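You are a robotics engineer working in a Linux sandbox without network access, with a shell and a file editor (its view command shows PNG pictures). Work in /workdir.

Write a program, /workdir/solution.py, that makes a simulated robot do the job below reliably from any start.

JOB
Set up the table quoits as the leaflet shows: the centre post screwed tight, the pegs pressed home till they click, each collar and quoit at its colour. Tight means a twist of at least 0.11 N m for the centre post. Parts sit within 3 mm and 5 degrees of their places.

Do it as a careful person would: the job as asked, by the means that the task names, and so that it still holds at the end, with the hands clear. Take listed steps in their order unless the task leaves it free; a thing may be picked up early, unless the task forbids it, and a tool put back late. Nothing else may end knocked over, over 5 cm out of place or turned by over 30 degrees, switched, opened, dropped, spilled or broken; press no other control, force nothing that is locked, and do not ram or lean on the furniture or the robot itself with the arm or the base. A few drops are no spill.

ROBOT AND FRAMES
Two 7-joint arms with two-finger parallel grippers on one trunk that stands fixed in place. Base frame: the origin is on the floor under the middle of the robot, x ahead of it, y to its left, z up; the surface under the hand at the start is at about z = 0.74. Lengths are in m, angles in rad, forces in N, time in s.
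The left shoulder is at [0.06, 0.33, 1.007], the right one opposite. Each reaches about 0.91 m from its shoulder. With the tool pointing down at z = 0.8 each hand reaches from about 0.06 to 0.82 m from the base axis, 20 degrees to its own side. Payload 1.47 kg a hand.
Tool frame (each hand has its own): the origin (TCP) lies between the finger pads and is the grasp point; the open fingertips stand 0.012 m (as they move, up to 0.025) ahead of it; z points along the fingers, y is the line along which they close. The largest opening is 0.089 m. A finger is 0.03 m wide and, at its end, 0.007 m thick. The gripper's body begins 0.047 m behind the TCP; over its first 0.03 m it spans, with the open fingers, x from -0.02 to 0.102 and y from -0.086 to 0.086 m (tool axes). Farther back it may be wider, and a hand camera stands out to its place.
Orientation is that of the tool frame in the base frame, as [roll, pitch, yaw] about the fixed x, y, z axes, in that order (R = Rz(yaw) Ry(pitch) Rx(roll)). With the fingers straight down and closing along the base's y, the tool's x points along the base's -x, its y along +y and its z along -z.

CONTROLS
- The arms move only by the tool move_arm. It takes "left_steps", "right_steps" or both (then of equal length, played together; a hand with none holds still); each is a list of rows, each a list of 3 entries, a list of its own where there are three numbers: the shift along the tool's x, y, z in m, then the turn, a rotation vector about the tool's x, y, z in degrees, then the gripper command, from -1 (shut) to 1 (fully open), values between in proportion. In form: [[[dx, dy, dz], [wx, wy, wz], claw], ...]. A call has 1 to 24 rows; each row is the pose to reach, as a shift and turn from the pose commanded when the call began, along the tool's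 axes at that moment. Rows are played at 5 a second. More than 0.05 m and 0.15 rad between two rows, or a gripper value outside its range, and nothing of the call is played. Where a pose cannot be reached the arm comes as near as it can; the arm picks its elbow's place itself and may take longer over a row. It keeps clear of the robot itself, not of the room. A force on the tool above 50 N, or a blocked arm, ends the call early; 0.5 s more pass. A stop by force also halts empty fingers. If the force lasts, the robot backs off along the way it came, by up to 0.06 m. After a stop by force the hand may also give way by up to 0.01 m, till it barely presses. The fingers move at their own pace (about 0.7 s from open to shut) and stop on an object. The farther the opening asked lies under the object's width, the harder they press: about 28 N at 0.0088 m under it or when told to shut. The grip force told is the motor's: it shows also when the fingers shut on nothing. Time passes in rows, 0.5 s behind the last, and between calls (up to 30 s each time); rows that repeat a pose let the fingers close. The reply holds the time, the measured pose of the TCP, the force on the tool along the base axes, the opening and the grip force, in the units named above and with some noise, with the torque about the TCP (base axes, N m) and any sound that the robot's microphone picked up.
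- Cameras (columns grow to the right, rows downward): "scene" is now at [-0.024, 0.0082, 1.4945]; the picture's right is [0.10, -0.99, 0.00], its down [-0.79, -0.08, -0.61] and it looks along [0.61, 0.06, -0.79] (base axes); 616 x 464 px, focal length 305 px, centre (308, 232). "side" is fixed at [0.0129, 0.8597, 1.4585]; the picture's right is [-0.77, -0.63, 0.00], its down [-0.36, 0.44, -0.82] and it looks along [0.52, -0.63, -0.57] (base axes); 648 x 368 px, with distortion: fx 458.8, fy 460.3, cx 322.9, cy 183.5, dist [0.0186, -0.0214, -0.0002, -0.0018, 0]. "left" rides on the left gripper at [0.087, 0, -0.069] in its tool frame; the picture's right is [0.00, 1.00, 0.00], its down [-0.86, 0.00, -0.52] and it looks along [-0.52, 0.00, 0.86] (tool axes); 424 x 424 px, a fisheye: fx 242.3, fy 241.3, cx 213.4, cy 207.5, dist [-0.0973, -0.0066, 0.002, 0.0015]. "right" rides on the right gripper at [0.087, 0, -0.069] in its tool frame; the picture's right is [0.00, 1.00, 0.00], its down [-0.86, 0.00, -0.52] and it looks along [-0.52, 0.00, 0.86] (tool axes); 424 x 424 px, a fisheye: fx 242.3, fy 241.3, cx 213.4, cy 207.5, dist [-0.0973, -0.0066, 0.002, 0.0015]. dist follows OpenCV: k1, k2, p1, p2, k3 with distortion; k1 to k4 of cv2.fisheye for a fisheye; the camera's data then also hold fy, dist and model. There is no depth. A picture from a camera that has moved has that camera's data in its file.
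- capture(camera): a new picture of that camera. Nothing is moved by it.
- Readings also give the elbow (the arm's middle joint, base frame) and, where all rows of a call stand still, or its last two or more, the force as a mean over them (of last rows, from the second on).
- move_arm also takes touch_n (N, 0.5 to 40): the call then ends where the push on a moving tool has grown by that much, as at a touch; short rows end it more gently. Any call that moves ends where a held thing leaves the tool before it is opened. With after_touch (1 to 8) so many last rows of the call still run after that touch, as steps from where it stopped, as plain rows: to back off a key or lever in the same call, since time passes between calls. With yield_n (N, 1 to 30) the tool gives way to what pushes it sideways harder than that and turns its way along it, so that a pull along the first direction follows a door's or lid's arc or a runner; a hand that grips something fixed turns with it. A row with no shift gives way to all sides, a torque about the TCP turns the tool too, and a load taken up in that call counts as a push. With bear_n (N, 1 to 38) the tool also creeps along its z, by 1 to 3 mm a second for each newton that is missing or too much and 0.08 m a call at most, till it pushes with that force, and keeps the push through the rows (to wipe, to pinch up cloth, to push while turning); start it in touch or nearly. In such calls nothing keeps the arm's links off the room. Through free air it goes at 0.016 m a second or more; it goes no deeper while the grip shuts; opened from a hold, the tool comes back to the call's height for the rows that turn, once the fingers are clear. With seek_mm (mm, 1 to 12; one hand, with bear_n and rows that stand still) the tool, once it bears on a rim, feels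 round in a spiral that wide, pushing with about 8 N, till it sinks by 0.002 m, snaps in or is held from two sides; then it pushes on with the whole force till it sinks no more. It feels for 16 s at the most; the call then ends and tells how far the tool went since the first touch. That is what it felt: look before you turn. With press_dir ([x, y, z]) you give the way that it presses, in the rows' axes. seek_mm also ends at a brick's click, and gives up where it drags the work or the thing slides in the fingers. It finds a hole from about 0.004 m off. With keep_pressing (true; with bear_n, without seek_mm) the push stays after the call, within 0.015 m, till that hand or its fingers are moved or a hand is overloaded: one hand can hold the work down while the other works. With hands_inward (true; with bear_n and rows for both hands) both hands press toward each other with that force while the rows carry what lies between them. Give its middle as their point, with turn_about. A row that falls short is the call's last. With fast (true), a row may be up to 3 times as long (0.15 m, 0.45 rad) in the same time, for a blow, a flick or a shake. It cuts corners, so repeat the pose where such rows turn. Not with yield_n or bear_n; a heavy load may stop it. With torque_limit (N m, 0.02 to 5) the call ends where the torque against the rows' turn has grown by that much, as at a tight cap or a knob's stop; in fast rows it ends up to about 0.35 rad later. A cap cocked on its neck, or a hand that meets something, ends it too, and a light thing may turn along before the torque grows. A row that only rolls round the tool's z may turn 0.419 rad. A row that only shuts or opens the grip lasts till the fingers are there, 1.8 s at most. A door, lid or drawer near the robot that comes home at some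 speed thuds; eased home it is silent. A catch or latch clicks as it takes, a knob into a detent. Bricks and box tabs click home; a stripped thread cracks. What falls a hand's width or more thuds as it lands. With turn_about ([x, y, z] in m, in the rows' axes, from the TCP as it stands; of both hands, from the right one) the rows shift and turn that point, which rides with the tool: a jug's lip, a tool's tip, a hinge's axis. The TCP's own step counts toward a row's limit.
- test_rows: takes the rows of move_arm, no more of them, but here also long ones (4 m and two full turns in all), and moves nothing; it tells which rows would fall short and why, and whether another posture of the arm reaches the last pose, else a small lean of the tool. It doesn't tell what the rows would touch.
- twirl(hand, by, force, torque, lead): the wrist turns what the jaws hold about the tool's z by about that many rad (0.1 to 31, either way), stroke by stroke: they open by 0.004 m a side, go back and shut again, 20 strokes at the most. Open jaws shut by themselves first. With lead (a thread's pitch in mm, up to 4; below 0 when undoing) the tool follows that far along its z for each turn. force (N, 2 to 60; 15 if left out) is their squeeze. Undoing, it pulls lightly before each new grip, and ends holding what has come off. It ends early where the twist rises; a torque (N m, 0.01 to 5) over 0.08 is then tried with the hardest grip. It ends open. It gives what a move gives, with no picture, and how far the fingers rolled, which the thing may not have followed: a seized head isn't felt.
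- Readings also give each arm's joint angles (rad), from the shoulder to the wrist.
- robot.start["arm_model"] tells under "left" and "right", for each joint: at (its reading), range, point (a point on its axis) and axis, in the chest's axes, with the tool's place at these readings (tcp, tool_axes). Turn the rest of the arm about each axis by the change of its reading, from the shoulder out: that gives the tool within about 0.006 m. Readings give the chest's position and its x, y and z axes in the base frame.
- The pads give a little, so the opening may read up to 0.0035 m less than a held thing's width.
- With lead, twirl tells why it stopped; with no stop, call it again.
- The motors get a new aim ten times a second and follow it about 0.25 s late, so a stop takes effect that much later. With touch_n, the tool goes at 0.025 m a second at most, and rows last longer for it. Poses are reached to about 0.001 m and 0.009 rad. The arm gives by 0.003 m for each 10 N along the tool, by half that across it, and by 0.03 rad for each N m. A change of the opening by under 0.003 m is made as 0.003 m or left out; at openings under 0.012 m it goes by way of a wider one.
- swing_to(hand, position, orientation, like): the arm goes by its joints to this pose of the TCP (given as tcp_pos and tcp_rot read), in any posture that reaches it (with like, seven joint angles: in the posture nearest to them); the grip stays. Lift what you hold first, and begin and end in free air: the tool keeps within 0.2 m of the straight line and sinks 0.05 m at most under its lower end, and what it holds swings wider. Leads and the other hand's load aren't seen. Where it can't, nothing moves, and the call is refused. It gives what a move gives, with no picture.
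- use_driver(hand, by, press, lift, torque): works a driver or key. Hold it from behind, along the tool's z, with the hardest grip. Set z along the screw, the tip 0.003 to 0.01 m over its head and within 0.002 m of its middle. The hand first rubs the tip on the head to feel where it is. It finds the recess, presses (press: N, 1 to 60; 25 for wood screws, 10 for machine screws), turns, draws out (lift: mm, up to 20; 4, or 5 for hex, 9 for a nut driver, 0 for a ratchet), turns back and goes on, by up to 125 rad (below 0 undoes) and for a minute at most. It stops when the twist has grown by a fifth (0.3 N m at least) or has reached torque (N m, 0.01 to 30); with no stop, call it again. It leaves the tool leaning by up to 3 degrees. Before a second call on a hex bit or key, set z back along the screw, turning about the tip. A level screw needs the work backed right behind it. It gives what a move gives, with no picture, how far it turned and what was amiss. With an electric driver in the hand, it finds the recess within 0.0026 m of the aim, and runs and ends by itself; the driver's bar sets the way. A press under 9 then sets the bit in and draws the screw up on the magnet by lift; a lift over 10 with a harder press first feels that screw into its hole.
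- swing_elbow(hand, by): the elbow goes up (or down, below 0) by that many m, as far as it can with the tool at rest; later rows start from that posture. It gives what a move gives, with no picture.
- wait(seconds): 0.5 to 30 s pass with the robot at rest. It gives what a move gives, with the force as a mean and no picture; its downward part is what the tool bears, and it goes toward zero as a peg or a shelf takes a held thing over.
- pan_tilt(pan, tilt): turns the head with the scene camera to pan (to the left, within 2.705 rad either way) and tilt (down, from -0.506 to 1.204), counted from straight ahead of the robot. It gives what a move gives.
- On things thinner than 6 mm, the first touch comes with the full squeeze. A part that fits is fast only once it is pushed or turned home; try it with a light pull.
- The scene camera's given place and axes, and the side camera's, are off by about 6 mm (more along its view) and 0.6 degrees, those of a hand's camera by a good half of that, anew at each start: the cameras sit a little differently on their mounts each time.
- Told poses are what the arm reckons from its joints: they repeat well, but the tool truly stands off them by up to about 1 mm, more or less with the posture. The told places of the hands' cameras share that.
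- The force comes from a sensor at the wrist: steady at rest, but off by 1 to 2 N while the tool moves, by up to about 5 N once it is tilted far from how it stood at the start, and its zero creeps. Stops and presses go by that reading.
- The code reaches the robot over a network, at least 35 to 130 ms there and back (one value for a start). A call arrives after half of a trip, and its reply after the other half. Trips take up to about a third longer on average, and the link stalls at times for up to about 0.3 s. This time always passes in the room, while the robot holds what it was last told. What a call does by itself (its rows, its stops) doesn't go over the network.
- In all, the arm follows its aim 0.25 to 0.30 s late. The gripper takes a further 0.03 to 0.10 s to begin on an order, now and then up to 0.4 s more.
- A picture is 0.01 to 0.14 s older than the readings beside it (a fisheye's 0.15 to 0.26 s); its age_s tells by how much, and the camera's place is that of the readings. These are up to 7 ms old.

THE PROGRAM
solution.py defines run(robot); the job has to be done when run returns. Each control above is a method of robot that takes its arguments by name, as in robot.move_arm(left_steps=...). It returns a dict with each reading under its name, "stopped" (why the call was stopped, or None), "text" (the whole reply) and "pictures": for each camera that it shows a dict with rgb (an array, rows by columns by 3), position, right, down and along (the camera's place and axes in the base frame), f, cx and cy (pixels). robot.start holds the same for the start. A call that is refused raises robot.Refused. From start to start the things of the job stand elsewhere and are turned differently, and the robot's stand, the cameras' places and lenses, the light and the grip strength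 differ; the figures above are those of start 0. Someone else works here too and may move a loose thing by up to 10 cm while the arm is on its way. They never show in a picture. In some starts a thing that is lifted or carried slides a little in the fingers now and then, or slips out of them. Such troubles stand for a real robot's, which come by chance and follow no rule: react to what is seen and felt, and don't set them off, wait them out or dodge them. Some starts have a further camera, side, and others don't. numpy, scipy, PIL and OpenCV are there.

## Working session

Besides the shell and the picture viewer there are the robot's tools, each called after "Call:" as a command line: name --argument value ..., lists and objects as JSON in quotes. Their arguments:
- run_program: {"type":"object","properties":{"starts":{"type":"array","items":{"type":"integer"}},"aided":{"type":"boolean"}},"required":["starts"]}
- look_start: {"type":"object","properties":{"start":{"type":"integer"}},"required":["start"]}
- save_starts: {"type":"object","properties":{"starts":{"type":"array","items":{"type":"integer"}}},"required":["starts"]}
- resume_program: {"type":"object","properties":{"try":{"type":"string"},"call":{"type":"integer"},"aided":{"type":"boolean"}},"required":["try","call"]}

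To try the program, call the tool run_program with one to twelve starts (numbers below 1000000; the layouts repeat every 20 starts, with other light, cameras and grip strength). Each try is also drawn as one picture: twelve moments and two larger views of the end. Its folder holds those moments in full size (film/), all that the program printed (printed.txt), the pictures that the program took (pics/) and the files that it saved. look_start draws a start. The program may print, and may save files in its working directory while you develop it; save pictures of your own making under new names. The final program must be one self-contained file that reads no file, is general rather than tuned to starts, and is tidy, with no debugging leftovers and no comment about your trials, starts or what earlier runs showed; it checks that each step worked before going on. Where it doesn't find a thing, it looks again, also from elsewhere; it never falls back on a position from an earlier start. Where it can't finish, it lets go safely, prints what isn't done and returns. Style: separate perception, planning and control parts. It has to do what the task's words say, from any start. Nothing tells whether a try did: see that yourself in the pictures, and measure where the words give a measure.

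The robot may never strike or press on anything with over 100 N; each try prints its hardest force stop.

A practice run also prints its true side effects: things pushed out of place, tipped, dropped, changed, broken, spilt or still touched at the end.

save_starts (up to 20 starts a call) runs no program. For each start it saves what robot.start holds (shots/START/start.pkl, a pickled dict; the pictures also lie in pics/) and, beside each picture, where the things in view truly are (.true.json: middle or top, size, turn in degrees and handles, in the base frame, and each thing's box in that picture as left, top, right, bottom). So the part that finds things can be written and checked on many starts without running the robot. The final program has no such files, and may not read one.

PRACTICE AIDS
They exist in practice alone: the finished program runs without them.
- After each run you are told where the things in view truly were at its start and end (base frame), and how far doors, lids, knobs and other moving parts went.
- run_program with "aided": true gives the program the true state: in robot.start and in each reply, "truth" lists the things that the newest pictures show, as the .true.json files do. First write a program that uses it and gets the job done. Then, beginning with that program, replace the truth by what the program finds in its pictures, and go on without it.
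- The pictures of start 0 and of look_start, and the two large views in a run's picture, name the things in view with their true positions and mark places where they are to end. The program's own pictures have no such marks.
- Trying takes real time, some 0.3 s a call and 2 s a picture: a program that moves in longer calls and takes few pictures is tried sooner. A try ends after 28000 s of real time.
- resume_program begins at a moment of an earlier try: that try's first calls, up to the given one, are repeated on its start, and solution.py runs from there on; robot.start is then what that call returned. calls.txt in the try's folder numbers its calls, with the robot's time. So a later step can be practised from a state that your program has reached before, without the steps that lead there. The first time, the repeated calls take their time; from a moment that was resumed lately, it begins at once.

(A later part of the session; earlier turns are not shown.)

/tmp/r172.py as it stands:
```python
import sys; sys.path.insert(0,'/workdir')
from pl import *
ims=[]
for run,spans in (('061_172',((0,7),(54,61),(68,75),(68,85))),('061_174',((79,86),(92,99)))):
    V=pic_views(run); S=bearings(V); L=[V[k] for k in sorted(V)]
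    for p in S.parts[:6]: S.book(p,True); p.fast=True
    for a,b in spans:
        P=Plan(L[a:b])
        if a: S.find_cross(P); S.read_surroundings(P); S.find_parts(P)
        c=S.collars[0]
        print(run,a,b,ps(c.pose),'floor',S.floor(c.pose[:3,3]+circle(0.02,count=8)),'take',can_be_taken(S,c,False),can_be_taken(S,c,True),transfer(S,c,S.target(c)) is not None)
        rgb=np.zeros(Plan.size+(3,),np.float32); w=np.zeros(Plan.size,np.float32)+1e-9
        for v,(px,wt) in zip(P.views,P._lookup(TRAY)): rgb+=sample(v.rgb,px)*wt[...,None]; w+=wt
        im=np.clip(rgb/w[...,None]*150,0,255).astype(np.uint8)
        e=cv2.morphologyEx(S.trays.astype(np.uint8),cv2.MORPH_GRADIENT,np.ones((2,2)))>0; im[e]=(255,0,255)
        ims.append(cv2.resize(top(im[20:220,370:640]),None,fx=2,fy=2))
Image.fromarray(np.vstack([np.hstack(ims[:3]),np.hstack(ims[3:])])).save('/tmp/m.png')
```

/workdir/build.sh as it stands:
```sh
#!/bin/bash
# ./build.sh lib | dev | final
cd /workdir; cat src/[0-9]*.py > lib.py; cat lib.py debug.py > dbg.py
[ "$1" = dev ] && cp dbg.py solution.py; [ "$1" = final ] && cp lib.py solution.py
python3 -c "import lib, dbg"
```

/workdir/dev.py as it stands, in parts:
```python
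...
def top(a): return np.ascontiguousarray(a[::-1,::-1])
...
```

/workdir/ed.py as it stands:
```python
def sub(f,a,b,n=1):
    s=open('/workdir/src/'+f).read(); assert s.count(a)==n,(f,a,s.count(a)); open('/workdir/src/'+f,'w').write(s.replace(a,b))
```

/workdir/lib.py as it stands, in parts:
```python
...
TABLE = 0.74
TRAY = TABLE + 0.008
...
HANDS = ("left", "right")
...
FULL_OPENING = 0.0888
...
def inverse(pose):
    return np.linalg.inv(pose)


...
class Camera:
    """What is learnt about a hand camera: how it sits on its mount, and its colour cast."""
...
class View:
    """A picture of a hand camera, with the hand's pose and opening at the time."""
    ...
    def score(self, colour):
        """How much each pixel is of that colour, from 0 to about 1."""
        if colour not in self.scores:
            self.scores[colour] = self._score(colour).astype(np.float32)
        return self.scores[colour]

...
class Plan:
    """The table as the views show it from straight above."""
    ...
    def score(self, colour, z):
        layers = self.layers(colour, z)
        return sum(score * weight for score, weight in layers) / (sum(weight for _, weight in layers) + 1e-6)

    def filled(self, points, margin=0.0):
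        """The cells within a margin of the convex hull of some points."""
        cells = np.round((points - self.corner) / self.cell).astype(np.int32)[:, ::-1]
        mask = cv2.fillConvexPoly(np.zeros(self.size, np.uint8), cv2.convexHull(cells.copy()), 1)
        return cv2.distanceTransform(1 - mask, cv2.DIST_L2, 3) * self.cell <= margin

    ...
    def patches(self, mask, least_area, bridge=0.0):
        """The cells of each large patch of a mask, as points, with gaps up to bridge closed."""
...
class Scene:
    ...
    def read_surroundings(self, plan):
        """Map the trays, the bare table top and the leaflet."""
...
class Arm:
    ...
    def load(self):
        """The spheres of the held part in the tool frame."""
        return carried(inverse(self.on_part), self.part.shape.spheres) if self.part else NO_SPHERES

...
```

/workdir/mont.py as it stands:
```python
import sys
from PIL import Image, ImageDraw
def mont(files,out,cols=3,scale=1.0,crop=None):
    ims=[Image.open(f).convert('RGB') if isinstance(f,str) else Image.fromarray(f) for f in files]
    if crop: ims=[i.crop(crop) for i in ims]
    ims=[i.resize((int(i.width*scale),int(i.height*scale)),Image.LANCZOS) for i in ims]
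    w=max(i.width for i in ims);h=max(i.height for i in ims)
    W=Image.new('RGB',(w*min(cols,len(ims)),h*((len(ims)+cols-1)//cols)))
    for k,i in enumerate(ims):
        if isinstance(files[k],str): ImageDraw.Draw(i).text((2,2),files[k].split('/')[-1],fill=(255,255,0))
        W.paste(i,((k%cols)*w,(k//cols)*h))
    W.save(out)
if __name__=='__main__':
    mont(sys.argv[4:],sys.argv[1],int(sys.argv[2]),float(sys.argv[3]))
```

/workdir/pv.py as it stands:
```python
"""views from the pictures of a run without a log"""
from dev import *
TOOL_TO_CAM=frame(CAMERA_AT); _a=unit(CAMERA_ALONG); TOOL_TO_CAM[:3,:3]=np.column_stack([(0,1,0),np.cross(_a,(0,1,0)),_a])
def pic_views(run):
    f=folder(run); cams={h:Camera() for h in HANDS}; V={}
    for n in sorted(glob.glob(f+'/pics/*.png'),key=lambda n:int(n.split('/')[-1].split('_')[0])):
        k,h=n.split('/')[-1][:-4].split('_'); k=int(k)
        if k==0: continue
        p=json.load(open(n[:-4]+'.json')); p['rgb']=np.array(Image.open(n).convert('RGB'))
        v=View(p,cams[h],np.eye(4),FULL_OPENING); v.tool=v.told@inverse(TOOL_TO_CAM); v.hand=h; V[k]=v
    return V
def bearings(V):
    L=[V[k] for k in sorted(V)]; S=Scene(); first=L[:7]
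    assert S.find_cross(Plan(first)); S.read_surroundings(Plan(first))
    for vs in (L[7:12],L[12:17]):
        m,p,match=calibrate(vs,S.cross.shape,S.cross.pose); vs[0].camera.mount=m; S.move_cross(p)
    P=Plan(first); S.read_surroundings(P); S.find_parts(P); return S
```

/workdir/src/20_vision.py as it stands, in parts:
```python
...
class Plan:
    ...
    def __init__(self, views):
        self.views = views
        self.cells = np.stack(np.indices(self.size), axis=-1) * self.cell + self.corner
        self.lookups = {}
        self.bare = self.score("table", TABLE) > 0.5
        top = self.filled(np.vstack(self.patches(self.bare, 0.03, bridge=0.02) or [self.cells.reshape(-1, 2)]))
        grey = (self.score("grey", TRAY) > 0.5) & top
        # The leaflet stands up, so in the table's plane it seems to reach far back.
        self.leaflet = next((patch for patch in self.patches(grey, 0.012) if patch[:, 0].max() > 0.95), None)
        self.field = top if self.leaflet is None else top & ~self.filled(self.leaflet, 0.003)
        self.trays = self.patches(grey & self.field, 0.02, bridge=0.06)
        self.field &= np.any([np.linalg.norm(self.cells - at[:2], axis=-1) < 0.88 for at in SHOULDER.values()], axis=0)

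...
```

View /tmp/m.png

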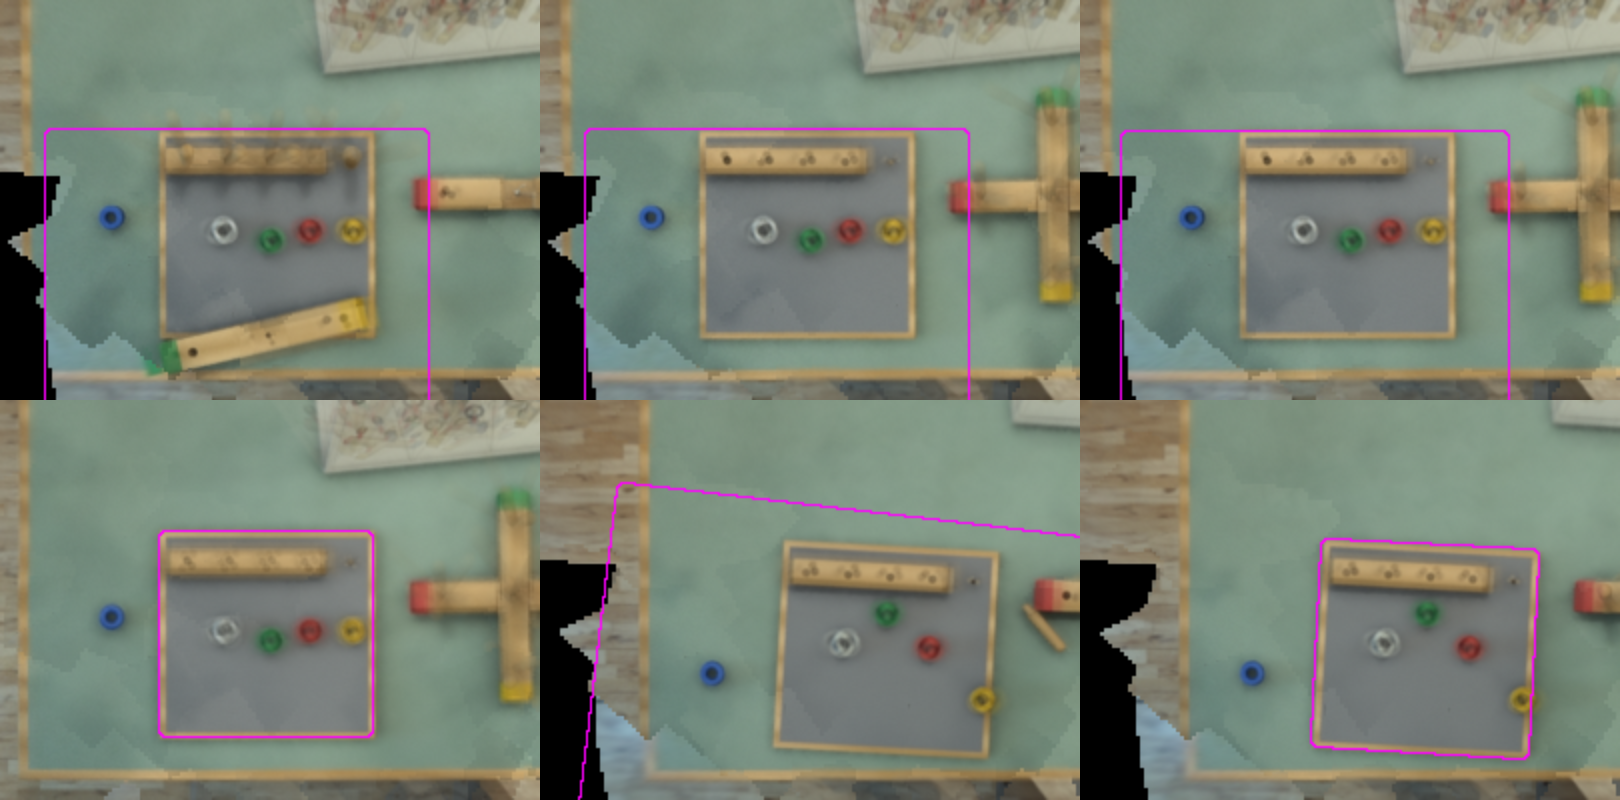

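```bash
cd /workdir
cat > /tmp/trays.py <<'EOF'
import sys; sys.path.insert(0,'/workdir')
from pv import *
import os
def first_views(f):
    cams={h:Camera() for h in HANDS}; L=[]
    for n in sorted(glob.glob(f+'/pics/*.png'),key=lambda n:int(n.split('/')[-1].split('_')[0])):
        k,h=n.split('/')[-1][:-4].split('_')
        if int(k)==0: continue
        p=json.load(open(n[:-4]+'.json')); p['rgb']=np.array(Image.open(n).convert('RGB'))
        v=View(p,cams[h],np.eye(4),FULL_OPENING); v.tool=v.told@inverse(TOOL_TO_CAM); L.append(v)
        if len(L)==7: break
    return L
seen={}
for f in sorted(glob.glob('runs/0[2-6]*_start*')):
    s=int(f.split('start')[1]); c=open(f+'/calls.txt').read() if os.path.exists(f+'/calls.txt') else ''
    if s in seen or len(glob.glob(f+'/pics/*.png'))<22 or not c.lstrip().startswith('1 '): continue
    try:
        L=first_views(f); P=Plan(L)
    except Exception as e: print(f,e); continue
    if abs(L[0].tool[1,3]+0.4)>0.1: continue
    seen[s]=1
    np.savez_compressed('/tmp/plan_%d.npz'%s,bare=P.bare,grey=P.score('grey',TRAY).astype(np.float16),wood=P.score('wood',TRAY).astype(np.float16),table=P.score('table',TRAY).astype(np.float16))
    r=sorted([cv2.minAreaRect(p.astype(np.float32)) for p in P.trays],key=lambda r:-r[0][1])
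    print(s,' '.join('(%.2f %.2f %.3fx%.3f)'%(*q[0],*sorted(q[1])) for q in r),end=' | ' if len(seen)%2 else '\n')
EOF
timeout 550 python3 /tmp/trays.py
```

```text
32 (0.56 0.47 0.245x0.253) (0.55 -0.15 0.244x0.258) | 33 (0.56 0.26 0.244x0.246) (0.56 -0.37 0.248x0.268)
34 (0.54 0.37 0.249x0.253) (0.58 -0.28 0.249x0.252) | 35 (0.55 0.31 0.238x0.250) (0.58 -0.33 0.248x0.256)
36 (0.59 0.36 0.240x0.255) (0.56 -0.29 0.245x0.254) | 37 (0.61 0.41 0.245x0.257) (0.58 -0.23 0.237x0.262)
38 (0.55 0.32 0.240x0.252) (0.55 -0.30 0.245x0.252) | 39 (0.61 0.42 0.248x0.253) (0.60 -0.23 0.246x0.250)
42 (0.59 0.47 0.239x0.254) (0.62 -0.15 0.244x0.259) | 43 (0.61 0.41 0.245x0.255) (0.59 -0.23 0.243x0.252)
44 (0.58 0.36 0.244x0.254) (0.58 -0.27 0.244x0.249) | 45 (0.61 0.42 0.240x0.253) (0.62 -0.21 0.252x0.257)
46 (0.56 0.42 0.245x0.250) (0.55 -0.20 0.242x0.255) | 47 (0.56 0.37 0.243x0.252) (0.55 -0.29 0.246x0.255)
48 (0.54 0.42 0.244x0.254) (0.55 -0.22 0.243x0.260) | 49 (0.55 0.35 0.247x0.258) (0.56 -0.27 0.246x0.262)
50 (0.64 0.43 0.237x0.253) (0.67 -0.25 0.250x0.269) | 51 (0.63 0.41 0.239x0.253) (0.60 -0.24 0.254x0.262)
52 (0.56 0.47 0.245x0.252) (0.56 -0.15 0.246x0.256) | 53 (0.56 0.26 0.237x0.260) (0.56 -0.38 0.252x0.276)
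54 (0.54 0.37 0.243x0.254) (0.58 -0.28 0.241x0.253) | 55 (0.55 0.32 0.238x0.250) (0.59 -0.33 0.250x0.259)
56 (0.59 0.36 0.239x0.251) (0.56 -0.29 0.239x0.256) | 57 (0.61 0.41 0.240x0.254) (0.58 -0.23 0.248x0.268)
58 (0.56 0.32 0.247x0.255) (0.55 -0.29 0.245x0.252) | 59 (0.60 0.41 0.240x0.252) (0.61 -0.23 0.247x0.251)
60 (0.54 0.36 0.240x0.249) (0.57 -0.28 0.252x0.253) | 61 (0.59 0.32 0.232x0.255) (0.63 -0.34 0.241x0.254)
62 (0.59 0.47 0.243x0.254) (0.63 -0.15 0.246x0.255) | 63 (0.61 0.41 0.246x0.256) (0.59 -0.23 0.252x0.252)
75 (0.56 0.32 0.245x0.250) (0.58 -0.33 0.245x0.254) | 64 (0.58 0.36 0.240x0.253) (0.58 -0.26 0.239x0.254)
65 (0.61 0.41 0.232x0.250) (0.62 -0.22 0.242x0.251) | 66 (0.56 0.41 0.243x0.250) (0.55 -0.20 0.244x0.259)
67 (0.56 0.37 0.230x0.250) (0.55 -0.29 0.256x0.260) | 68 (0.54 0.42 0.244x0.255) (0.55 -0.22 0.244x0.260)
69 (0.55 0.35 0.244x0.255) (0.56 -0.27 0.243x0.265) | 70 (0.64 0.43 0.244x0.256) (0.67 -0.25 0.238x0.259)
71 (0.63 0.41 0.243x0.253) (0.59 -0.24 0.249x0.252) | 72 (0.55 0.47 0.242x0.252) (0.55 -0.14 0.248x0.257)
73 (0.56 0.27 0.239x0.250) (0.56 -0.36 0.240x0.258) | 74 (0.54 0.37 0.246x0.251) (0.58 -0.27 0.248x0.249)
76 (0.59 0.36 0.246x0.252) (0.56 -0.29 0.240x0.255) | 77 (0.61 0.42 0.240x0.253) (0.59 -0.22 0.249x0.265)
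78 (0.55 0.32 0.242x0.252) (0.55 -0.30 0.238x0.256) | 79 (0.60 0.41 0.243x0.255) (0.61 -0.24 0.245x0.248)
80 (0.54 0.36 0.244x0.246) (0.56 -0.27 0.244x0.250) | 101 (0.60 0.32 0.245x0.250) (0.63 -0.34 0.244x0.250)
102 (0.59 0.47 0.242x0.253) (0.63 -0.15 0.247x0.252) | 103 (0.61 0.41 0.242x0.254) (0.59 -0.23 0.241x0.252)
104 (0.58 0.36 0.243x0.251) (0.58 -0.26 0.237x0.247) | 105 (0.61 0.41 0.240x0.250) (0.62 -0.22 0.245x0.251)
86 (0.56 0.42 0.238x0.250) (0.55 -0.20 0.247x0.261) | 87 (0.56 0.37 0.240x0.248) (0.55 -0.29 0.245x0.254)
88 (0.54 0.41 0.242x0.251) (0.55 -0.21 0.254x0.256) | 89 (0.55 0.35 0.251x0.256) (0.56 -0.27 0.251x0.262)
90 (0.64 0.43 0.243x0.256) (0.68 -0.25 0.251x0.265) | 91 (0.62 0.41 0.239x0.254) (0.60 -0.24 0.251x0.252)
107 (0.56 0.37 0.228x0.250) (0.55 -0.29 0.241x0.256) | 108 (0.54 0.42 0.239x0.251) (0.55 -0.21 0.244x0.263)
109 (0.55 0.35 0.245x0.255) (0.56 -0.27 0.248x0.262) | 112 (0.55 0.47 0.245x0.252) (0.56 -0.15 0.248x0.251)
113 (0.56 0.26 0.242x0.250) (0.57 -0.37 0.240x0.254) | 114 (0.54 0.37 0.244x0.257) (0.58 -0.28 0.248x0.253)
115 (0.56 0.31 0.242x0.250) (0.58 -0.33 0.248x0.253) | 126 (0.55 0.41 0.240x0.255) (0.55 -0.20 0.244x0.262)
128 (0.53 0.41 0.245x0.254) (0.55 -0.22 0.241x0.257) | 130 (0.65 0.43 0.242x0.253) (0.68 -0.25 0.251x0.265)
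131 (0.63 0.41 0.241x0.253) (0.60 -0.24 0.249x0.250) | 136 (0.59 0.36 0.254x0.256) (0.56 -0.29 0.240x0.257)
137 (0.60 0.42 0.238x0.253) (0.59 -0.22 0.246x0.270) | 138 (0.56 0.31 0.242x0.245) (0.55 -0.29 0.240x0.252)
139 (0.61 0.41 0.240x0.252) (0.60 -0.24 0.240x0.253) | 140 (0.54 0.36 0.244x0.247) (0.57 -0.28 0.239x0.250)
141 (0.60 0.32 0.240x0.250) (0.63 -0.34 0.244x0.254) | 142 (0.59 0.47 0.244x0.255) (0.63 -0.15 0.246x0.251)
143 (0.61 0.41 0.241x0.257) (0.59 -0.23 0.252x0.253) | 144 (0.58 0.36 0.241x0.254) (0.57 -0.27 0.242x0.255)
145 (0.61 0.41 0.240x0.250) (0.62 -0.21 0.246x0.255) | 146 (0.56 0.41 0.248x0.253) (0.55 -0.21 0.243x0.261)
147 (0.56 0.37 0.240x0.252) (0.55 -0.29 0.247x0.261) | 148 (0.54 0.41 0.242x0.255) (0.55 -0.22 0.239x0.261)
149 (0.55 0.35 0.243x0.258) (0.56 -0.26 0.246x0.261) | 150 (0.64 0.44 0.238x0.255) (0.67 -0.25 0.246x0.265)
151 (0.63 0.41 0.242x0.257) (0.59 -0.24 0.241x0.261) | 152 (0.56 0.46 0.242x0.252) (0.56 -0.15 0.241x0.255)
153 (0.56 0.26 0.241x0.251) (0.56 -0.37 0.248x0.267) | 154 (0.54 0.37 0.243x0.254) (0.58 -0.28 0.245x0.255)
155 (0.55 0.31 0.240x0.255) (0.58 -0.33 0.251x0.257) | 156 (0.59 0.36 0.241x0.248) (0.56 -0.29 0.251x0.256)
157 (0.60 0.42 0.237x0.252) (0.58 -0.22 0.248x0.270) | 158 (0.56 0.31 0.245x0.252) (0.55 -0.29 0.243x0.250)
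159 (0.60 0.41 0.243x0.253) (0.61 -0.24 0.246x0.249) | 160 (0.53 0.36 0.245x0.256) (0.56 -0.28 0.239x0.254)
161 (0.60 0.32 0.245x0.252) (0.63 -0.34 0.245x0.250) | 162 (0.59 0.47 0.241x0.252) (0.62 -0.15 0.240x0.259)
163 (0.61 0.41 0.245x0.257) (0.59 -0.23 0.244x0.253) | 164 (0.58 0.36 0.241x0.252) (0.58 -0.26 0.247x0.250)
165 (0.61 0.42 0.243x0.253) (0.62 -0.21 0.246x0.252) | 166 (0.56 0.42 0.245x0.255) (0.55 -0.20 0.241x0.262)
167 (0.56 0.36 0.233x0.252) (0.55 -0.29 0.243x0.252) | 168 (0.54 0.42 0.247x0.254) (0.55 -0.21 0.244x0.264)
169 (0.55 0.35 0.239x0.251) (0.56 -0.27 0.242x0.261) | 170 (0.64 0.43 0.238x0.253) (0.67 -0.25 0.247x0.269)
171 (0.63 0.41 0.238x0.248) (0.59 -0.24 0.241x0.251) | 172 (0.34 0.49 0.077x0.475) (0.56 0.47 0.240x0.253) (0.52 -0.14 0.255x0.324)
173 (0.56 0.26 0.241x0.249) (0.57 -0.37 0.243x0.268) | 174 (0.44 0.31 0.454x0.934) (0.91 -0.14 0.157x0.168) (0.58 -0.28 0.250x0.251)
175 (0.55 0.32 0.243x0.257) (0.59 -0.33 0.247x0.251) | 
```

```bash
cd /workdir; cat > /tmp/tv.py <<'EOF'
import sys; sys.path.insert(0,'/workdir')
from dev import *
ims=[]
for s in (172,174):
    d=np.load('/tmp/plan_%d.npz'%s); P=Plan.__new__(Plan); P.cells=np.stack(np.indices(Plan.size),axis=-1)*Plan.cell+Plan.corner
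    t=P.filled(np.vstack(P.patches(d['bare'],0.03,bridge=0.02)))
    im=np.dstack([d['wood'],d['bare']*0.7,d['grey']]).astype(np.float32); im=np.clip(im*255,0,255).astype(np.uint8)
    im[cv2.morphologyEx(t.astype(np.uint8),cv2.MORPH_GRADIENT,np.ones((2,2)))>0]=255
    ims.append(cv2.resize(top(im),None,fx=1.7,fy=1.7))
Image.fromarray(np.vstack(ims)).save('/tmp/m.png')
EOF
python3 /tmp/tv.py
```

```text
(no output)
```

View /tmp/m.png

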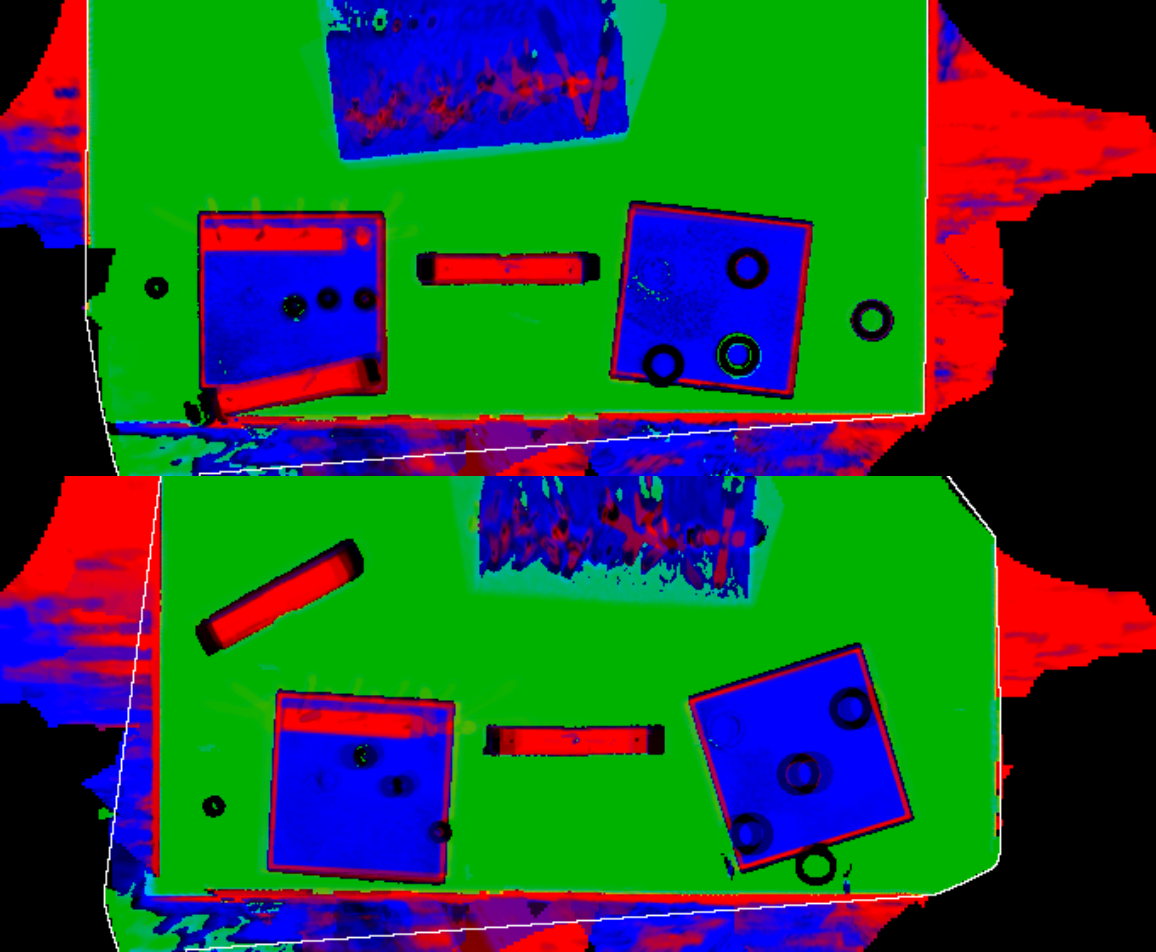

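```bash
cd /workdir; cat > /tmp/tv2.py <<'EOF'
import sys; sys.path.insert(0,'/workdir')
from dev import *
import collections
P=Plan.__new__(Plan); P.cells=np.stack(np.indices(Plan.size),axis=-1)*Plan.cell+Plan.corner
def foot(patch):
    S=Scene(); Q=type('Q',(),dict(bare=None,trays=[],leaflet=patch))(); S.read_surroundings(Q)
    low=S.leaflet[S.leaflet[:,2]<TABLE+0.001]; d=low[-1]-low[0]
    return np.r_[low[:,:2].mean(0),np.degrees(np.arctan2(-d[0],d[1]))]
R=collections.defaultdict(list)
for f in sorted(glob.glob('/tmp/plan_*.npz'),key=lambda f:int(f[10:-4])):
    s=int(f[10:-4]); d=np.load(f); bare=d['bare']; g=d['grey'].astype(np.float32)
    t0=P.filled(np.vstack(P.patches(bare,0.03,bridge=0.02))); t1=P.filled(np.vstack(P.patches(bare,0.03)))
    out=[]
    for t,thr,br in ((t0,0.5,0),(t1,0.5,0),(t1,0.3,0.0),(t1,0.3,0.02)):
        grey=(g>thr)&t
        pl=[p for p in P.patches(grey,0.012,bridge=br) if p[:,0].max()>0.95]
        leaf=pl[0] if (thr==0.5) else np.vstack(pl) if pl else None
        out.append(foot(leaf) if pl else np.full(3,np.nan))
        if thr==0.3 and br==0:
            field=t&~P.filled(leaf,0.003); tr=P.patches((g>0.5)&field,0.02,bridge=0.06)
            sizes=[np.round(sorted(cv2.minAreaRect(p.astype(np.float32))[1]),3) for p in tr]
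            if len(sizes)!=2 or abs(np.array(sizes)-0.25).max()>0.03: print(s,'trays',sizes)
    if abs(t0.sum()-t1.sum())*Plan.cell**2>0.002: print(s,'top differs by %.3f'%((t0.sum()-t1.sum())*Plan.cell**2))
    R[s%20].append((s,np.array(out)))
E=[]
for k,v in sorted(R.items()):
    A=np.array([a for _,a in v]); med=np.median(A[:,2],0)
    for s,a in v:
        e=a-med; E.append(e)
        if (abs(e)>(0.02,0.04,5)).any(): print(k,s,' | '.join('%.3f %.3f %.0f'%tuple(x) for x in e))
E=np.array(E); print(np.nanmean(E,0)); print(np.nanstd(E,0))
EOF
python3 /tmp/tv2.py
```

```text
73 top differs by 0.002
172 top differs by 0.050
174 top differs by 0.072
14 174 0.070 0.092 13 | 0.070 0.092 13 | 0.011 -0.002 -1 | 0.011 -0.002 -1
[[ 0.0028  0.0004  0.4128]
 [ 0.0028  0.0004  0.4128]
 [-0.0002 -0.0001  0.0734]
 [-0.0002 -0.0001  0.0734]]
[[0.0072 0.0091 1.5127]
 [0.0072 0.0091 1.5127]
 [0.0034 0.0023 0.8904]
 [0.0034 0.0023 0.8904]]
```

```bash
cd /workdir; python3 - <<'EOF'
from ed import sub
sub('20_vision.py','''        top = self.filled(np.vstack(self.patches(self.bare, 0.03, bridge=0.02) or [self.cells.reshape(-1, 2)]))
        grey = (self.score("grey", TRAY) > 0.5) & top
        # The leaflet stands up, so in the table's plane it seems to reach far back.
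        self.leaflet = next((patch for patch in self.patches(grey, 0.012) if patch[:, 0].max() > 0.95), None)
        self.field = top if self.leaflet is None else top & ~self.filled(self.leaflet, 0.003)
        self.trays = self.patches(grey & self.field, 0.02, bridge=0.06)
''','''        top = self.filled(np.vstack(self.patches(self.bare, 0.03) or [self.cells.reshape(-1, 2)]))
        grey = self.score("grey", TRAY) * top
        # The leaflet stands up, so in the table's plane it seems to reach far back.
        far_back = [patch for patch in self.patches(grey > 0.3, 0.012) if patch[:, 0].max() > 0.95]
        self.leaflet = np.vstack(far_back) if far_back else None
        self.field = top & ~self.filled(self.leaflet, 0.003) if far_back else top
        self.trays = self.patches((grey > 0.5) & self.field, 0.02, bridge=0.06)
''')
EOF
./build.sh lib; python3 /tmp/r172.py; grep -n "Plan(" src/*.py
```

```text
061_172 0 7 [0.5768 0.6593 0.7465] yaw -0.1 lean 0.0 floor [0.74 0.74 0.74 0.74 0.74 0.74 0.74 0.74] take True True True
061_172 54 61 [0.5767 0.6594 0.7465] yaw -0.1 lean 0.0 floor [0.74 0.74 0.74 0.74 0.74 0.74 0.74 0.74] take True True True
061_172 68 75 [0.5767 0.6592 0.7465] yaw -0.1 lean 0.0 floor [0.74 0.74 0.74 0.74 0.74 0.74 0.74 0.74] take True True True
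061_172 68 85 [0.5774 0.6592 0.7465] yaw 0.0 lean 0.0 floor [0.74 0.74 0.74 0.74 0.74 0.74 0.74 0.74] take True True True
061_174 79 86 [0.5069 0.5832 0.7465] yaw 0.0 lean 0.0 floor [0.74 0.74 0.74 0.74 0.74 0.74 0.74 0.74] take True True True
061_174 92 99 [0.507  0.5833 0.7465] yaw 0.0 lean 0.0 floor [0.74 0.74 0.74 0.74 0.74 0.74 0.74 0.74] take True True True
src/30_scene.py:230:        shape, before, spheres, found = Fallen(part.shape), Plan(self.first_views), self.hiding(part), []
src/55_skills.py:89:        if not self.scene.find_cross(Plan(views)):
src/55_skills.py:91:            if not self.scene.find_cross(Plan(views)):
src/55_skills.py:93:        self.scene.read_surroundings(Plan(views))
src/55_skills.py:96:        plan = Plan(views)
src/55_skills.py:107:            plan = Plan(views)
src/55_skills.py:123:            if views and self.scene.find_cross(Plan(views)):
```

```bash
cd /workdir; ./build.sh final; awk 'length>120' solution.py | wc -l; python3 -m pyflakes solution.py 2>&1 | head; cp solution.py old/final_070.py; rm -rf old/src_070; cp -r src old/src_070; cat chk.py | head -30
```

```text
0
python3.13: No module named pyflakes
"""chk.py < 'truly, at the end' lines: offsets of the parts from their seats on the cross"""
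import re, sys, numpy as np
for l in sys.stdin:
    T = [(n.strip(), np.array(c.split(','), float), float(y)) for n, c, y in re.findall(r'([a-z ]+) middle \[(.*?)\], turned (-?[\d.]+)', l)]
    if not T: continue
    d = {n: (c, y) for n, c, y in T}; o, yaw = d['upper cross bar']; a = np.radians(yaw)
    S = {'blue': (0, -.09), 'green': (.09, 0), 'yellow': (-.09, 0), 'red': (0, .09), 'white': (0, 0)}
    S = {k: o[:2] + np.array([[np.cos(a), -np.sin(a)], [np.sin(a), np.cos(a)]]) @ v for k, v in S.items()}
    print(max((round(1000 * np.linalg.norm(d[k + ' ' + w][0][:2] - S[k]), 1), k, w) for k in S for w in ('collar', 'quoit')), sorted({c[2] for n, c, y in T}))
```

Call:
run_program --starts '[176,177,178,179,180,181]'

```text
start 176: the program ran to its end; ended at 865 s after 501 calls; force stops 0; side effects: none; picture: runs/070_start176/film.png
truly, at the start (base frame, m): lower cross bar middle [0.605, 0.05, 0.757], turned -90.0 degrees; upper cross bar middle [0.463, 0.395, 0.758], turned -96.0 degrees; red collar middle [0.629, 0.301, 0.754], turned -116.0 degrees; red quoit middle [0.55, -0.478, 0.745], turned 177.0 degrees; blue collar middle [0.594, 0.478, 0.754], turned -76.0 degrees; blue quoit middle [0.434, -0.189, 0.753], turned 110.0 degrees; yellow collar middle [0.645, 0.239, 0.754], turned -167.0 degrees; yellow quoit middle [0.586, -0.296, 0.753], turned -97.0 degrees; green collar middle [0.613, 0.358, 0.754], turned 170.0 degrees; green quoit middle [0.452, -0.337, 0.753], turned 39.0 degrees; white collar middle [0.54, 0.384, 0.754], turned 45.0 degrees; white quoit middle [0.612, -0.199, 0.753], turned -58.0 degrees; centre post middle [0.683, 0.26, 0.79], turned -86.0 degrees; peg middle [0.668, 0.464, 0.788], turned -86.0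 degrees; peg middle [0.672, 0.414, 0.788], turned -86.0 degrees; peg middle [0.676, 0.364, 0.788], turned -86.0 degrees
truly, at the end (base frame, m): lower cross bar middle [0.604, 0.053, 0.757], turned -90.0 degrees; upper cross bar middle [0.604, 0.053, 0.75], turned 0.0 degrees; red collar middle [0.604, 0.143, 0.767], turned -131.0 degrees; red quoit middle [0.605, 0.143, 0.766], turned 137.0 degrees; blue collar middle [0.605, -0.037, 0.767], turned -126.0 degrees; blue quoit middle [0.606, -0.037, 0.766], turned 101.0 degrees; yellow collar middle [0.514, 0.052, 0.766], turned 173.0 degrees; yellow quoit middle [0.515, 0.052, 0.765], turned -57.0 degrees; green collar middle [0.694, 0.054, 0.766], turned -134.0 degrees; green quoit middle [0.694, 0.053, 0.765], turned 178.0 degrees; white collar middle [0.604, 0.053, 0.766], turned 0.0 degrees; white quoit middle [0.605, 0.052, 0.766], turned -28.0 degrees; centre post middle [0.604, 0.053, 0.802], turned -123.0 degrees; peg middle [0.604, 0.143, 0.785], turned -116.0 degrees; peg middle [0.514, 0.052, 0.785], turned -175.0 degrees; peg middle [0.694, 0.053, 0.785], turned -175.0 degrees
The table quoits are set up.

start 177: the program ran to its end; ended at 975 s after 546 calls; force stops 0; side effects: none; picture: runs/070_start177/film.png
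truly, at the start (base frame, m): lower cross bar middle [0.655, 0.1, 0.757], turned -90.0 degrees; upper cross bar middle [0.511, 0.498, 0.758], turned 74.0 degrees; red collar middle [0.61, 0.361, 0.754], turned -90.0 degrees; red quoit middle [0.575, -0.405, 0.745], turned -49.0 degrees; blue collar middle [0.699, 0.599, 0.746], turned -142.0 degrees; blue quoit middle [0.513, -0.153, 0.753], turned -82.0 degrees; yellow collar middle [0.627, 0.283, 0.754], turned -46.0 degrees; yellow quoit middle [0.614, -0.225, 0.753], turned -82.0 degrees; green collar middle [0.659, 0.405, 0.754], turned 9.0 degrees; green quoit middle [0.473, -0.267, 0.753], turned 13.0 degrees; white collar middle [0.61, 0.469, 0.754], turned -90.0 degrees; white quoit middle [0.634, -0.107, 0.753], turned -139.0 degrees; centre post middle [0.695, 0.31, 0.79], turned -90.0 degrees; peg middle [0.695, 0.515, 0.788], turned -90.0 degrees; peg middle [0.695, 0.465, 0.788], turned -90.0 degrees; peg middle [0.695, 0.415, 0.788], turned -90.0 degrees
truly, at the end (base frame, m): lower cross bar middle [0.654, 0.099, 0.757], turned -91.0 degrees; upper cross bar middle [0.654, 0.1, 0.75], turned -1.0 degrees; red collar middle [0.656, 0.189, 0.767], turned -100.0 degrees; red quoit middle [0.656, 0.189, 0.766], turned 91.0 degrees; blue collar middle [0.652, 0.01, 0.767], turned 172.0 degrees; blue quoit middle [0.654, 0.009, 0.766], turned -64.0 degrees; yellow collar middle [0.564, 0.102, 0.766], turned -87.0 degrees; yellow quoit middle [0.565, 0.1, 0.765], turned -58.0 degrees; green collar middle [0.744, 0.099, 0.766], turned -43.0 degrees; green quoit middle [0.744, 0.099, 0.765], turned -29.0 degrees; white collar middle [0.653, 0.099, 0.766], turned -128.0 degrees; white quoit middle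 [0.653, 0.099, 0.766], turned 133.0 degrees; centre post middle [0.654, 0.099, 0.802], turned -129.0 degrees; peg middle [0.656, 0.189, 0.785], turned -126.0 degrees; peg middle [0.564, 0.101, 0.786], turned -161.0 degrees; peg middle [0.744, 0.098, 0.785], turned 159.0 degrees
The table quoits are set up.

start 178: the program ran to its end; ended at 843 s after 504 calls; force stops 0; side effects: none; picture: runs/070_start178/film.png
truly, at the start (base frame, m): lower cross bar middle [0.605, 0.0, 0.757], turned -90.0 degrees; upper cross bar middle [0.77, 0.393, 0.75], turned -75.0 degrees; red collar middle [0.56, 0.261, 0.754], turned -90.0 degrees; red quoit middle [0.514, -0.506, 0.745], turned -133.0 degrees; blue collar middle [0.609, 0.505, 0.746], turned 17.0 degrees; blue quoit middle [0.515, -0.203, 0.753], turned -14.0 degrees; yellow collar middle [0.584, 0.195, 0.754], turned 171.0 degrees; yellow quoit middle [0.581, -0.294, 0.753], turned -89.0 degrees; green collar middle [0.606, 0.312, 0.754], turned -110.0 degrees; green quoit middle [0.491, -0.305, 0.753], turned -89.0 degrees; white collar middle [0.552, 0.352, 0.754], turned -162.0 degrees; white quoit middle [0.621, -0.21, 0.753], turned -49.0 degrees; centre post middle [0.645, 0.21, 0.79], turned -90.0 degrees; peg middle [0.645, 0.415, 0.788], turned -90.0 degrees; peg middle [0.645, 0.365, 0.788], turned -90.0 degrees; peg middle [0.645, 0.315, 0.788], turned -90.0 degrees
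truly, at the end (base frame, m): lower cross bar middle [0.602, 0.003, 0.757], turned -90.0 degrees; upper cross bar middle [0.603, 0.002, 0.75], turned 0.0 degrees; red collar middle [0.602, 0.093, 0.767], turned -97.0 degrees; red quoit middle [0.602, 0.093, 0.766], turned -72.0 degrees; blue collar middle [0.602, -0.087, 0.767], turned -45.0 degrees; blue quoit middle [0.603, -0.088, 0.766], turned -14.0 degrees; yellow collar middle [0.512, 0.002, 0.766], turned 142.0 degrees; yellow quoit middle [0.513, 0.002, 0.765], turned -49.0 degrees; green collar middle [0.692, 0.003, 0.766], turned -142.0 degrees; green quoit middle [0.694, 0.003, 0.765], turned -169.0 degrees; white collar middle [0.602, 0.003, 0.766], turned -174.0 degrees; white quoit middle [0.602, 0.003, 0.766], turned -137.0 degrees; centre post middle [0.602, 0.003, 0.802], turned -128.0 degrees; peg middle [0.602, 0.093, 0.785], turned -120.0 degrees; peg middle [0.512, 0.002, 0.786], turned -178.0 degrees; peg middle [0.693, 0.003, 0.785], turned -160.0 degrees
The table quoits are set up.

start 179: the program ran to its end; ended at 1012 s after 572 calls; force stops 0; side effects: none; picture: runs/070_start179/film.png
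truly, at the start (base frame, m): lower cross bar middle [0.655, 0.1, 0.757], turned -90.0 degrees; upper cross bar middle [0.448, 0.242, 0.75], turned 93.0 degrees; red collar middle [0.563, 0.365, 0.754], turned -56.0 degrees; red quoit middle [0.639, -0.381, 0.752], turned 155.0 degrees; blue collar middle [0.62, 0.655, 0.746], turned 142.0 degrees; blue quoit middle [0.488, -0.125, 0.753], turned -72.0 degrees; yellow collar middle [0.591, 0.299, 0.754], turned 3.0 degrees; yellow quoit middle [0.656, -0.241, 0.753], turned -165.0 degrees; green collar middle [0.636, 0.409, 0.754], turned -86.0 degrees; green quoit middle [0.467, -0.257, 0.753], turned -70.0 degrees; white collar middle [0.61, 0.469, 0.754], turned -90.0 degrees; white quoit middle [0.588, -0.141, 0.753], turned 56.0 degrees; centre post middle [0.695, 0.31, 0.79], turned -90.0 degrees; peg middle [0.695, 0.515, 0.788], turned -90.0 degrees; peg middle [0.695, 0.465, 0.788], turned -90.0 degrees; peg middle [0.695, 0.415, 0.788], turned -90.0 degrees
truly, at the end (base frame, m): lower cross bar middle [0.655, 0.105, 0.757], turned -92.0 degrees; upper cross bar middle [0.655, 0.105, 0.75], turned -2.0 degrees; red collar middle [0.659, 0.194, 0.767], turned -69.0 degrees; red quoit middle [0.658, 0.195, 0.766], turned 152.0 degrees; blue collar middle [0.651, 0.015, 0.767], turned 81.0 degrees; blue quoit middle [0.652, 0.015, 0.766], turned -54.0 degrees; yellow collar middle [0.565, 0.108, 0.766], turned -19.0 degrees; yellow quoit middle [0.566, 0.107, 0.765], turned -138.0 degrees; green collar middle [0.745, 0.102, 0.766], turned 153.0 degrees; green quoit middle [0.745, 0.102, 0.765], turned -113.0 degrees; white collar middle [0.655, 0.105, 0.766], turned -128.0 degrees; white quoit middle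 [0.656, 0.105, 0.766], turned 83.0 degrees; centre post middle [0.655, 0.105, 0.802], turned -131.0 degrees; peg middle [0.659, 0.195, 0.785], turned -124.0 degrees; peg middle [0.565, 0.108, 0.786], turned -160.0 degrees; peg middle [0.745, 0.102, 0.785], turned -171.0 degrees
Setback while trying to put in the peg for blue: the peg for blue left the fingers.
Setback while trying to put on the blue collar: the blue collar is not where it was.
The table quoits are set up.

start 180: the program ran to its end; ended at 1112 s after 583 calls; force stops 0; side effects: none; picture: runs/070_start180/film.png
truly, at the start (base frame, m): lower cross bar middle [0.605, 0.05, 0.757], turned -90.0 degrees; upper cross bar middle [0.455, 0.389, 0.758], turned -94.0 degrees; red collar middle [0.564, 0.32, 0.754], turned -171.0 degrees; red quoit middle [0.658, -0.381, 0.753], turned -100.0 degrees; blue collar middle [0.607, 0.594, 0.746], turned -118.0 degrees; blue quoit middle [0.475, -0.208, 0.753], turned -51.0 degrees; yellow collar middle [0.542, 0.254, 0.754], turned -88.0 degrees; yellow quoit middle [0.592, -0.265, 0.753], turned -66.0 degrees; green collar middle [0.539, 0.362, 0.754], turned -88.0 degrees; green quoit middle [0.43, -0.323, 0.751], turned -94.0 degrees; white collar middle [0.538, 0.416, 0.754], turned -88.0 degrees; white quoit middle [0.557, -0.188, 0.753], turned -66.0 degrees; centre post middle [0.627, 0.259, 0.79], turned -88.0 degrees; peg middle [0.622, 0.464, 0.788], turned -88.0 degrees; peg middle [0.623, 0.414, 0.788], turned -88.0 degrees; peg middle [0.624, 0.364, 0.788], turned -88.0 degrees
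truly, at the end (base frame, m): lower cross bar middle [0.605, 0.056, 0.757], turned -90.0 degrees; upper cross bar middle [0.606, 0.057, 0.75], turned 0.0 degrees; red collar middle [0.606, 0.146, 0.767], turned 169.0 degrees; red quoit middle [0.606, 0.147, 0.766], turned -121.0 degrees; blue collar middle [0.605, -0.033, 0.767], turned 173.0 degrees; blue quoit middle [0.606, -0.033, 0.766], turned -41.0 degrees; yellow collar middle [0.516, 0.057, 0.766], turned -119.0 degrees; yellow quoit middle [0.516, 0.057, 0.765], turned -16.0 degrees; green collar middle [0.696, 0.057, 0.766], turned 97.0 degrees; green quoit middle [0.696, 0.057, 0.765], turned -43.0 degrees; white collar middle [0.606, 0.056, 0.766], turned -140.0 degrees; white quoit middle [0.605, 0.057, 0.766], turned -55.0 degrees; centre post middle [0.605, 0.056, 0.802], turned -128.0 degrees; peg middle [0.606, 0.146, 0.785], turned -119.0 degrees; peg middle [0.516, 0.057, 0.785], turned -168.0 degrees; peg middle [0.696, 0.057, 0.785], turned 152.0 degrees
Setback while trying to put on the yellow collar: the yellow collar left the fingers.
Setback while trying to put on the yellow collar: the yellow collar is not where it was.
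The table quoits are set up.

start 181: the program ran to its end; ended at 908 s after 521 calls; force stops 0; side effects: none; picture: runs/070_start181/film.png
truly, at the start (base frame, m): lower cross bar middle [0.655, 0.0, 0.757], turned -90.0 degrees; upper cross bar middle [0.737, 0.463, 0.756], turned -92.0 degrees; red collar middle [0.605, 0.264, 0.754], turned -90.0 degrees; red quoit middle [0.729, -0.421, 0.753], turned -8.0 degrees; blue collar middle [0.659, 0.507, 0.746], turned -65.0 degrees; blue quoit middle [0.493, -0.274, 0.753], turned -95.0 degrees; yellow collar middle [0.582, 0.208, 0.754], turned -113.0 degrees; yellow quoit middle [0.623, -0.363, 0.753], turned -82.0 degrees; green collar middle [0.604, 0.318, 0.754], turned -90.0 degrees; green quoit middle [0.51, -0.364, 0.753], turned -139.0 degrees; white collar middle [0.627, 0.372, 0.754], turned 28.0 degrees; white quoit middle [0.603, -0.254, 0.753], turned 96.0 degrees; centre post middle [0.69, 0.213, 0.79], turned -90.0 degrees; peg middle [0.688, 0.418, 0.788], turned -90.0 degrees; peg middle [0.689, 0.368, 0.788], turned -90.0 degrees; peg middle [0.689, 0.318, 0.788], turned -90.0 degrees
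truly, at the end (base frame, m): lower cross bar middle [0.654, 0.001, 0.757], turned -91.0 degrees; upper cross bar middle [0.654, 0.001, 0.75], turned -1.0 degrees; red collar middle [0.656, 0.09, 0.767], turned -100.0 degrees; red quoit middle [0.656, 0.092, 0.766], turned 2.0 degrees; blue collar middle [0.652, -0.089, 0.767], turned -54.0 degrees; blue quoit middle [0.652, -0.088, 0.766], turned -87.0 degrees; yellow collar middle [0.564, 0.002, 0.766], turned -142.0 degrees; yellow quoit middle [0.565, 0.003, 0.765], turned -53.0 degrees; green collar middle [0.744, 0.0, 0.766], turned -34.0 degrees; green quoit middle [0.744, 0.0, 0.765], turned 170.0 degrees; white collar middle [0.655, 0.001, 0.766], turned -3.0 degrees; white quoit middle [0.654, 0.0, 0.766], turned 116.0 degrees; centre post middle [0.654, 0.001, 0.802], turned -136.0 degrees; peg middle [0.656, 0.091, 0.785], turned -122.0 degrees; peg middle [0.564, 0.003, 0.785], turned -171.0 degrees; peg middle [0.744, 0.0, 0.785], turned -51.0 degrees
The table quoits are set up.
```

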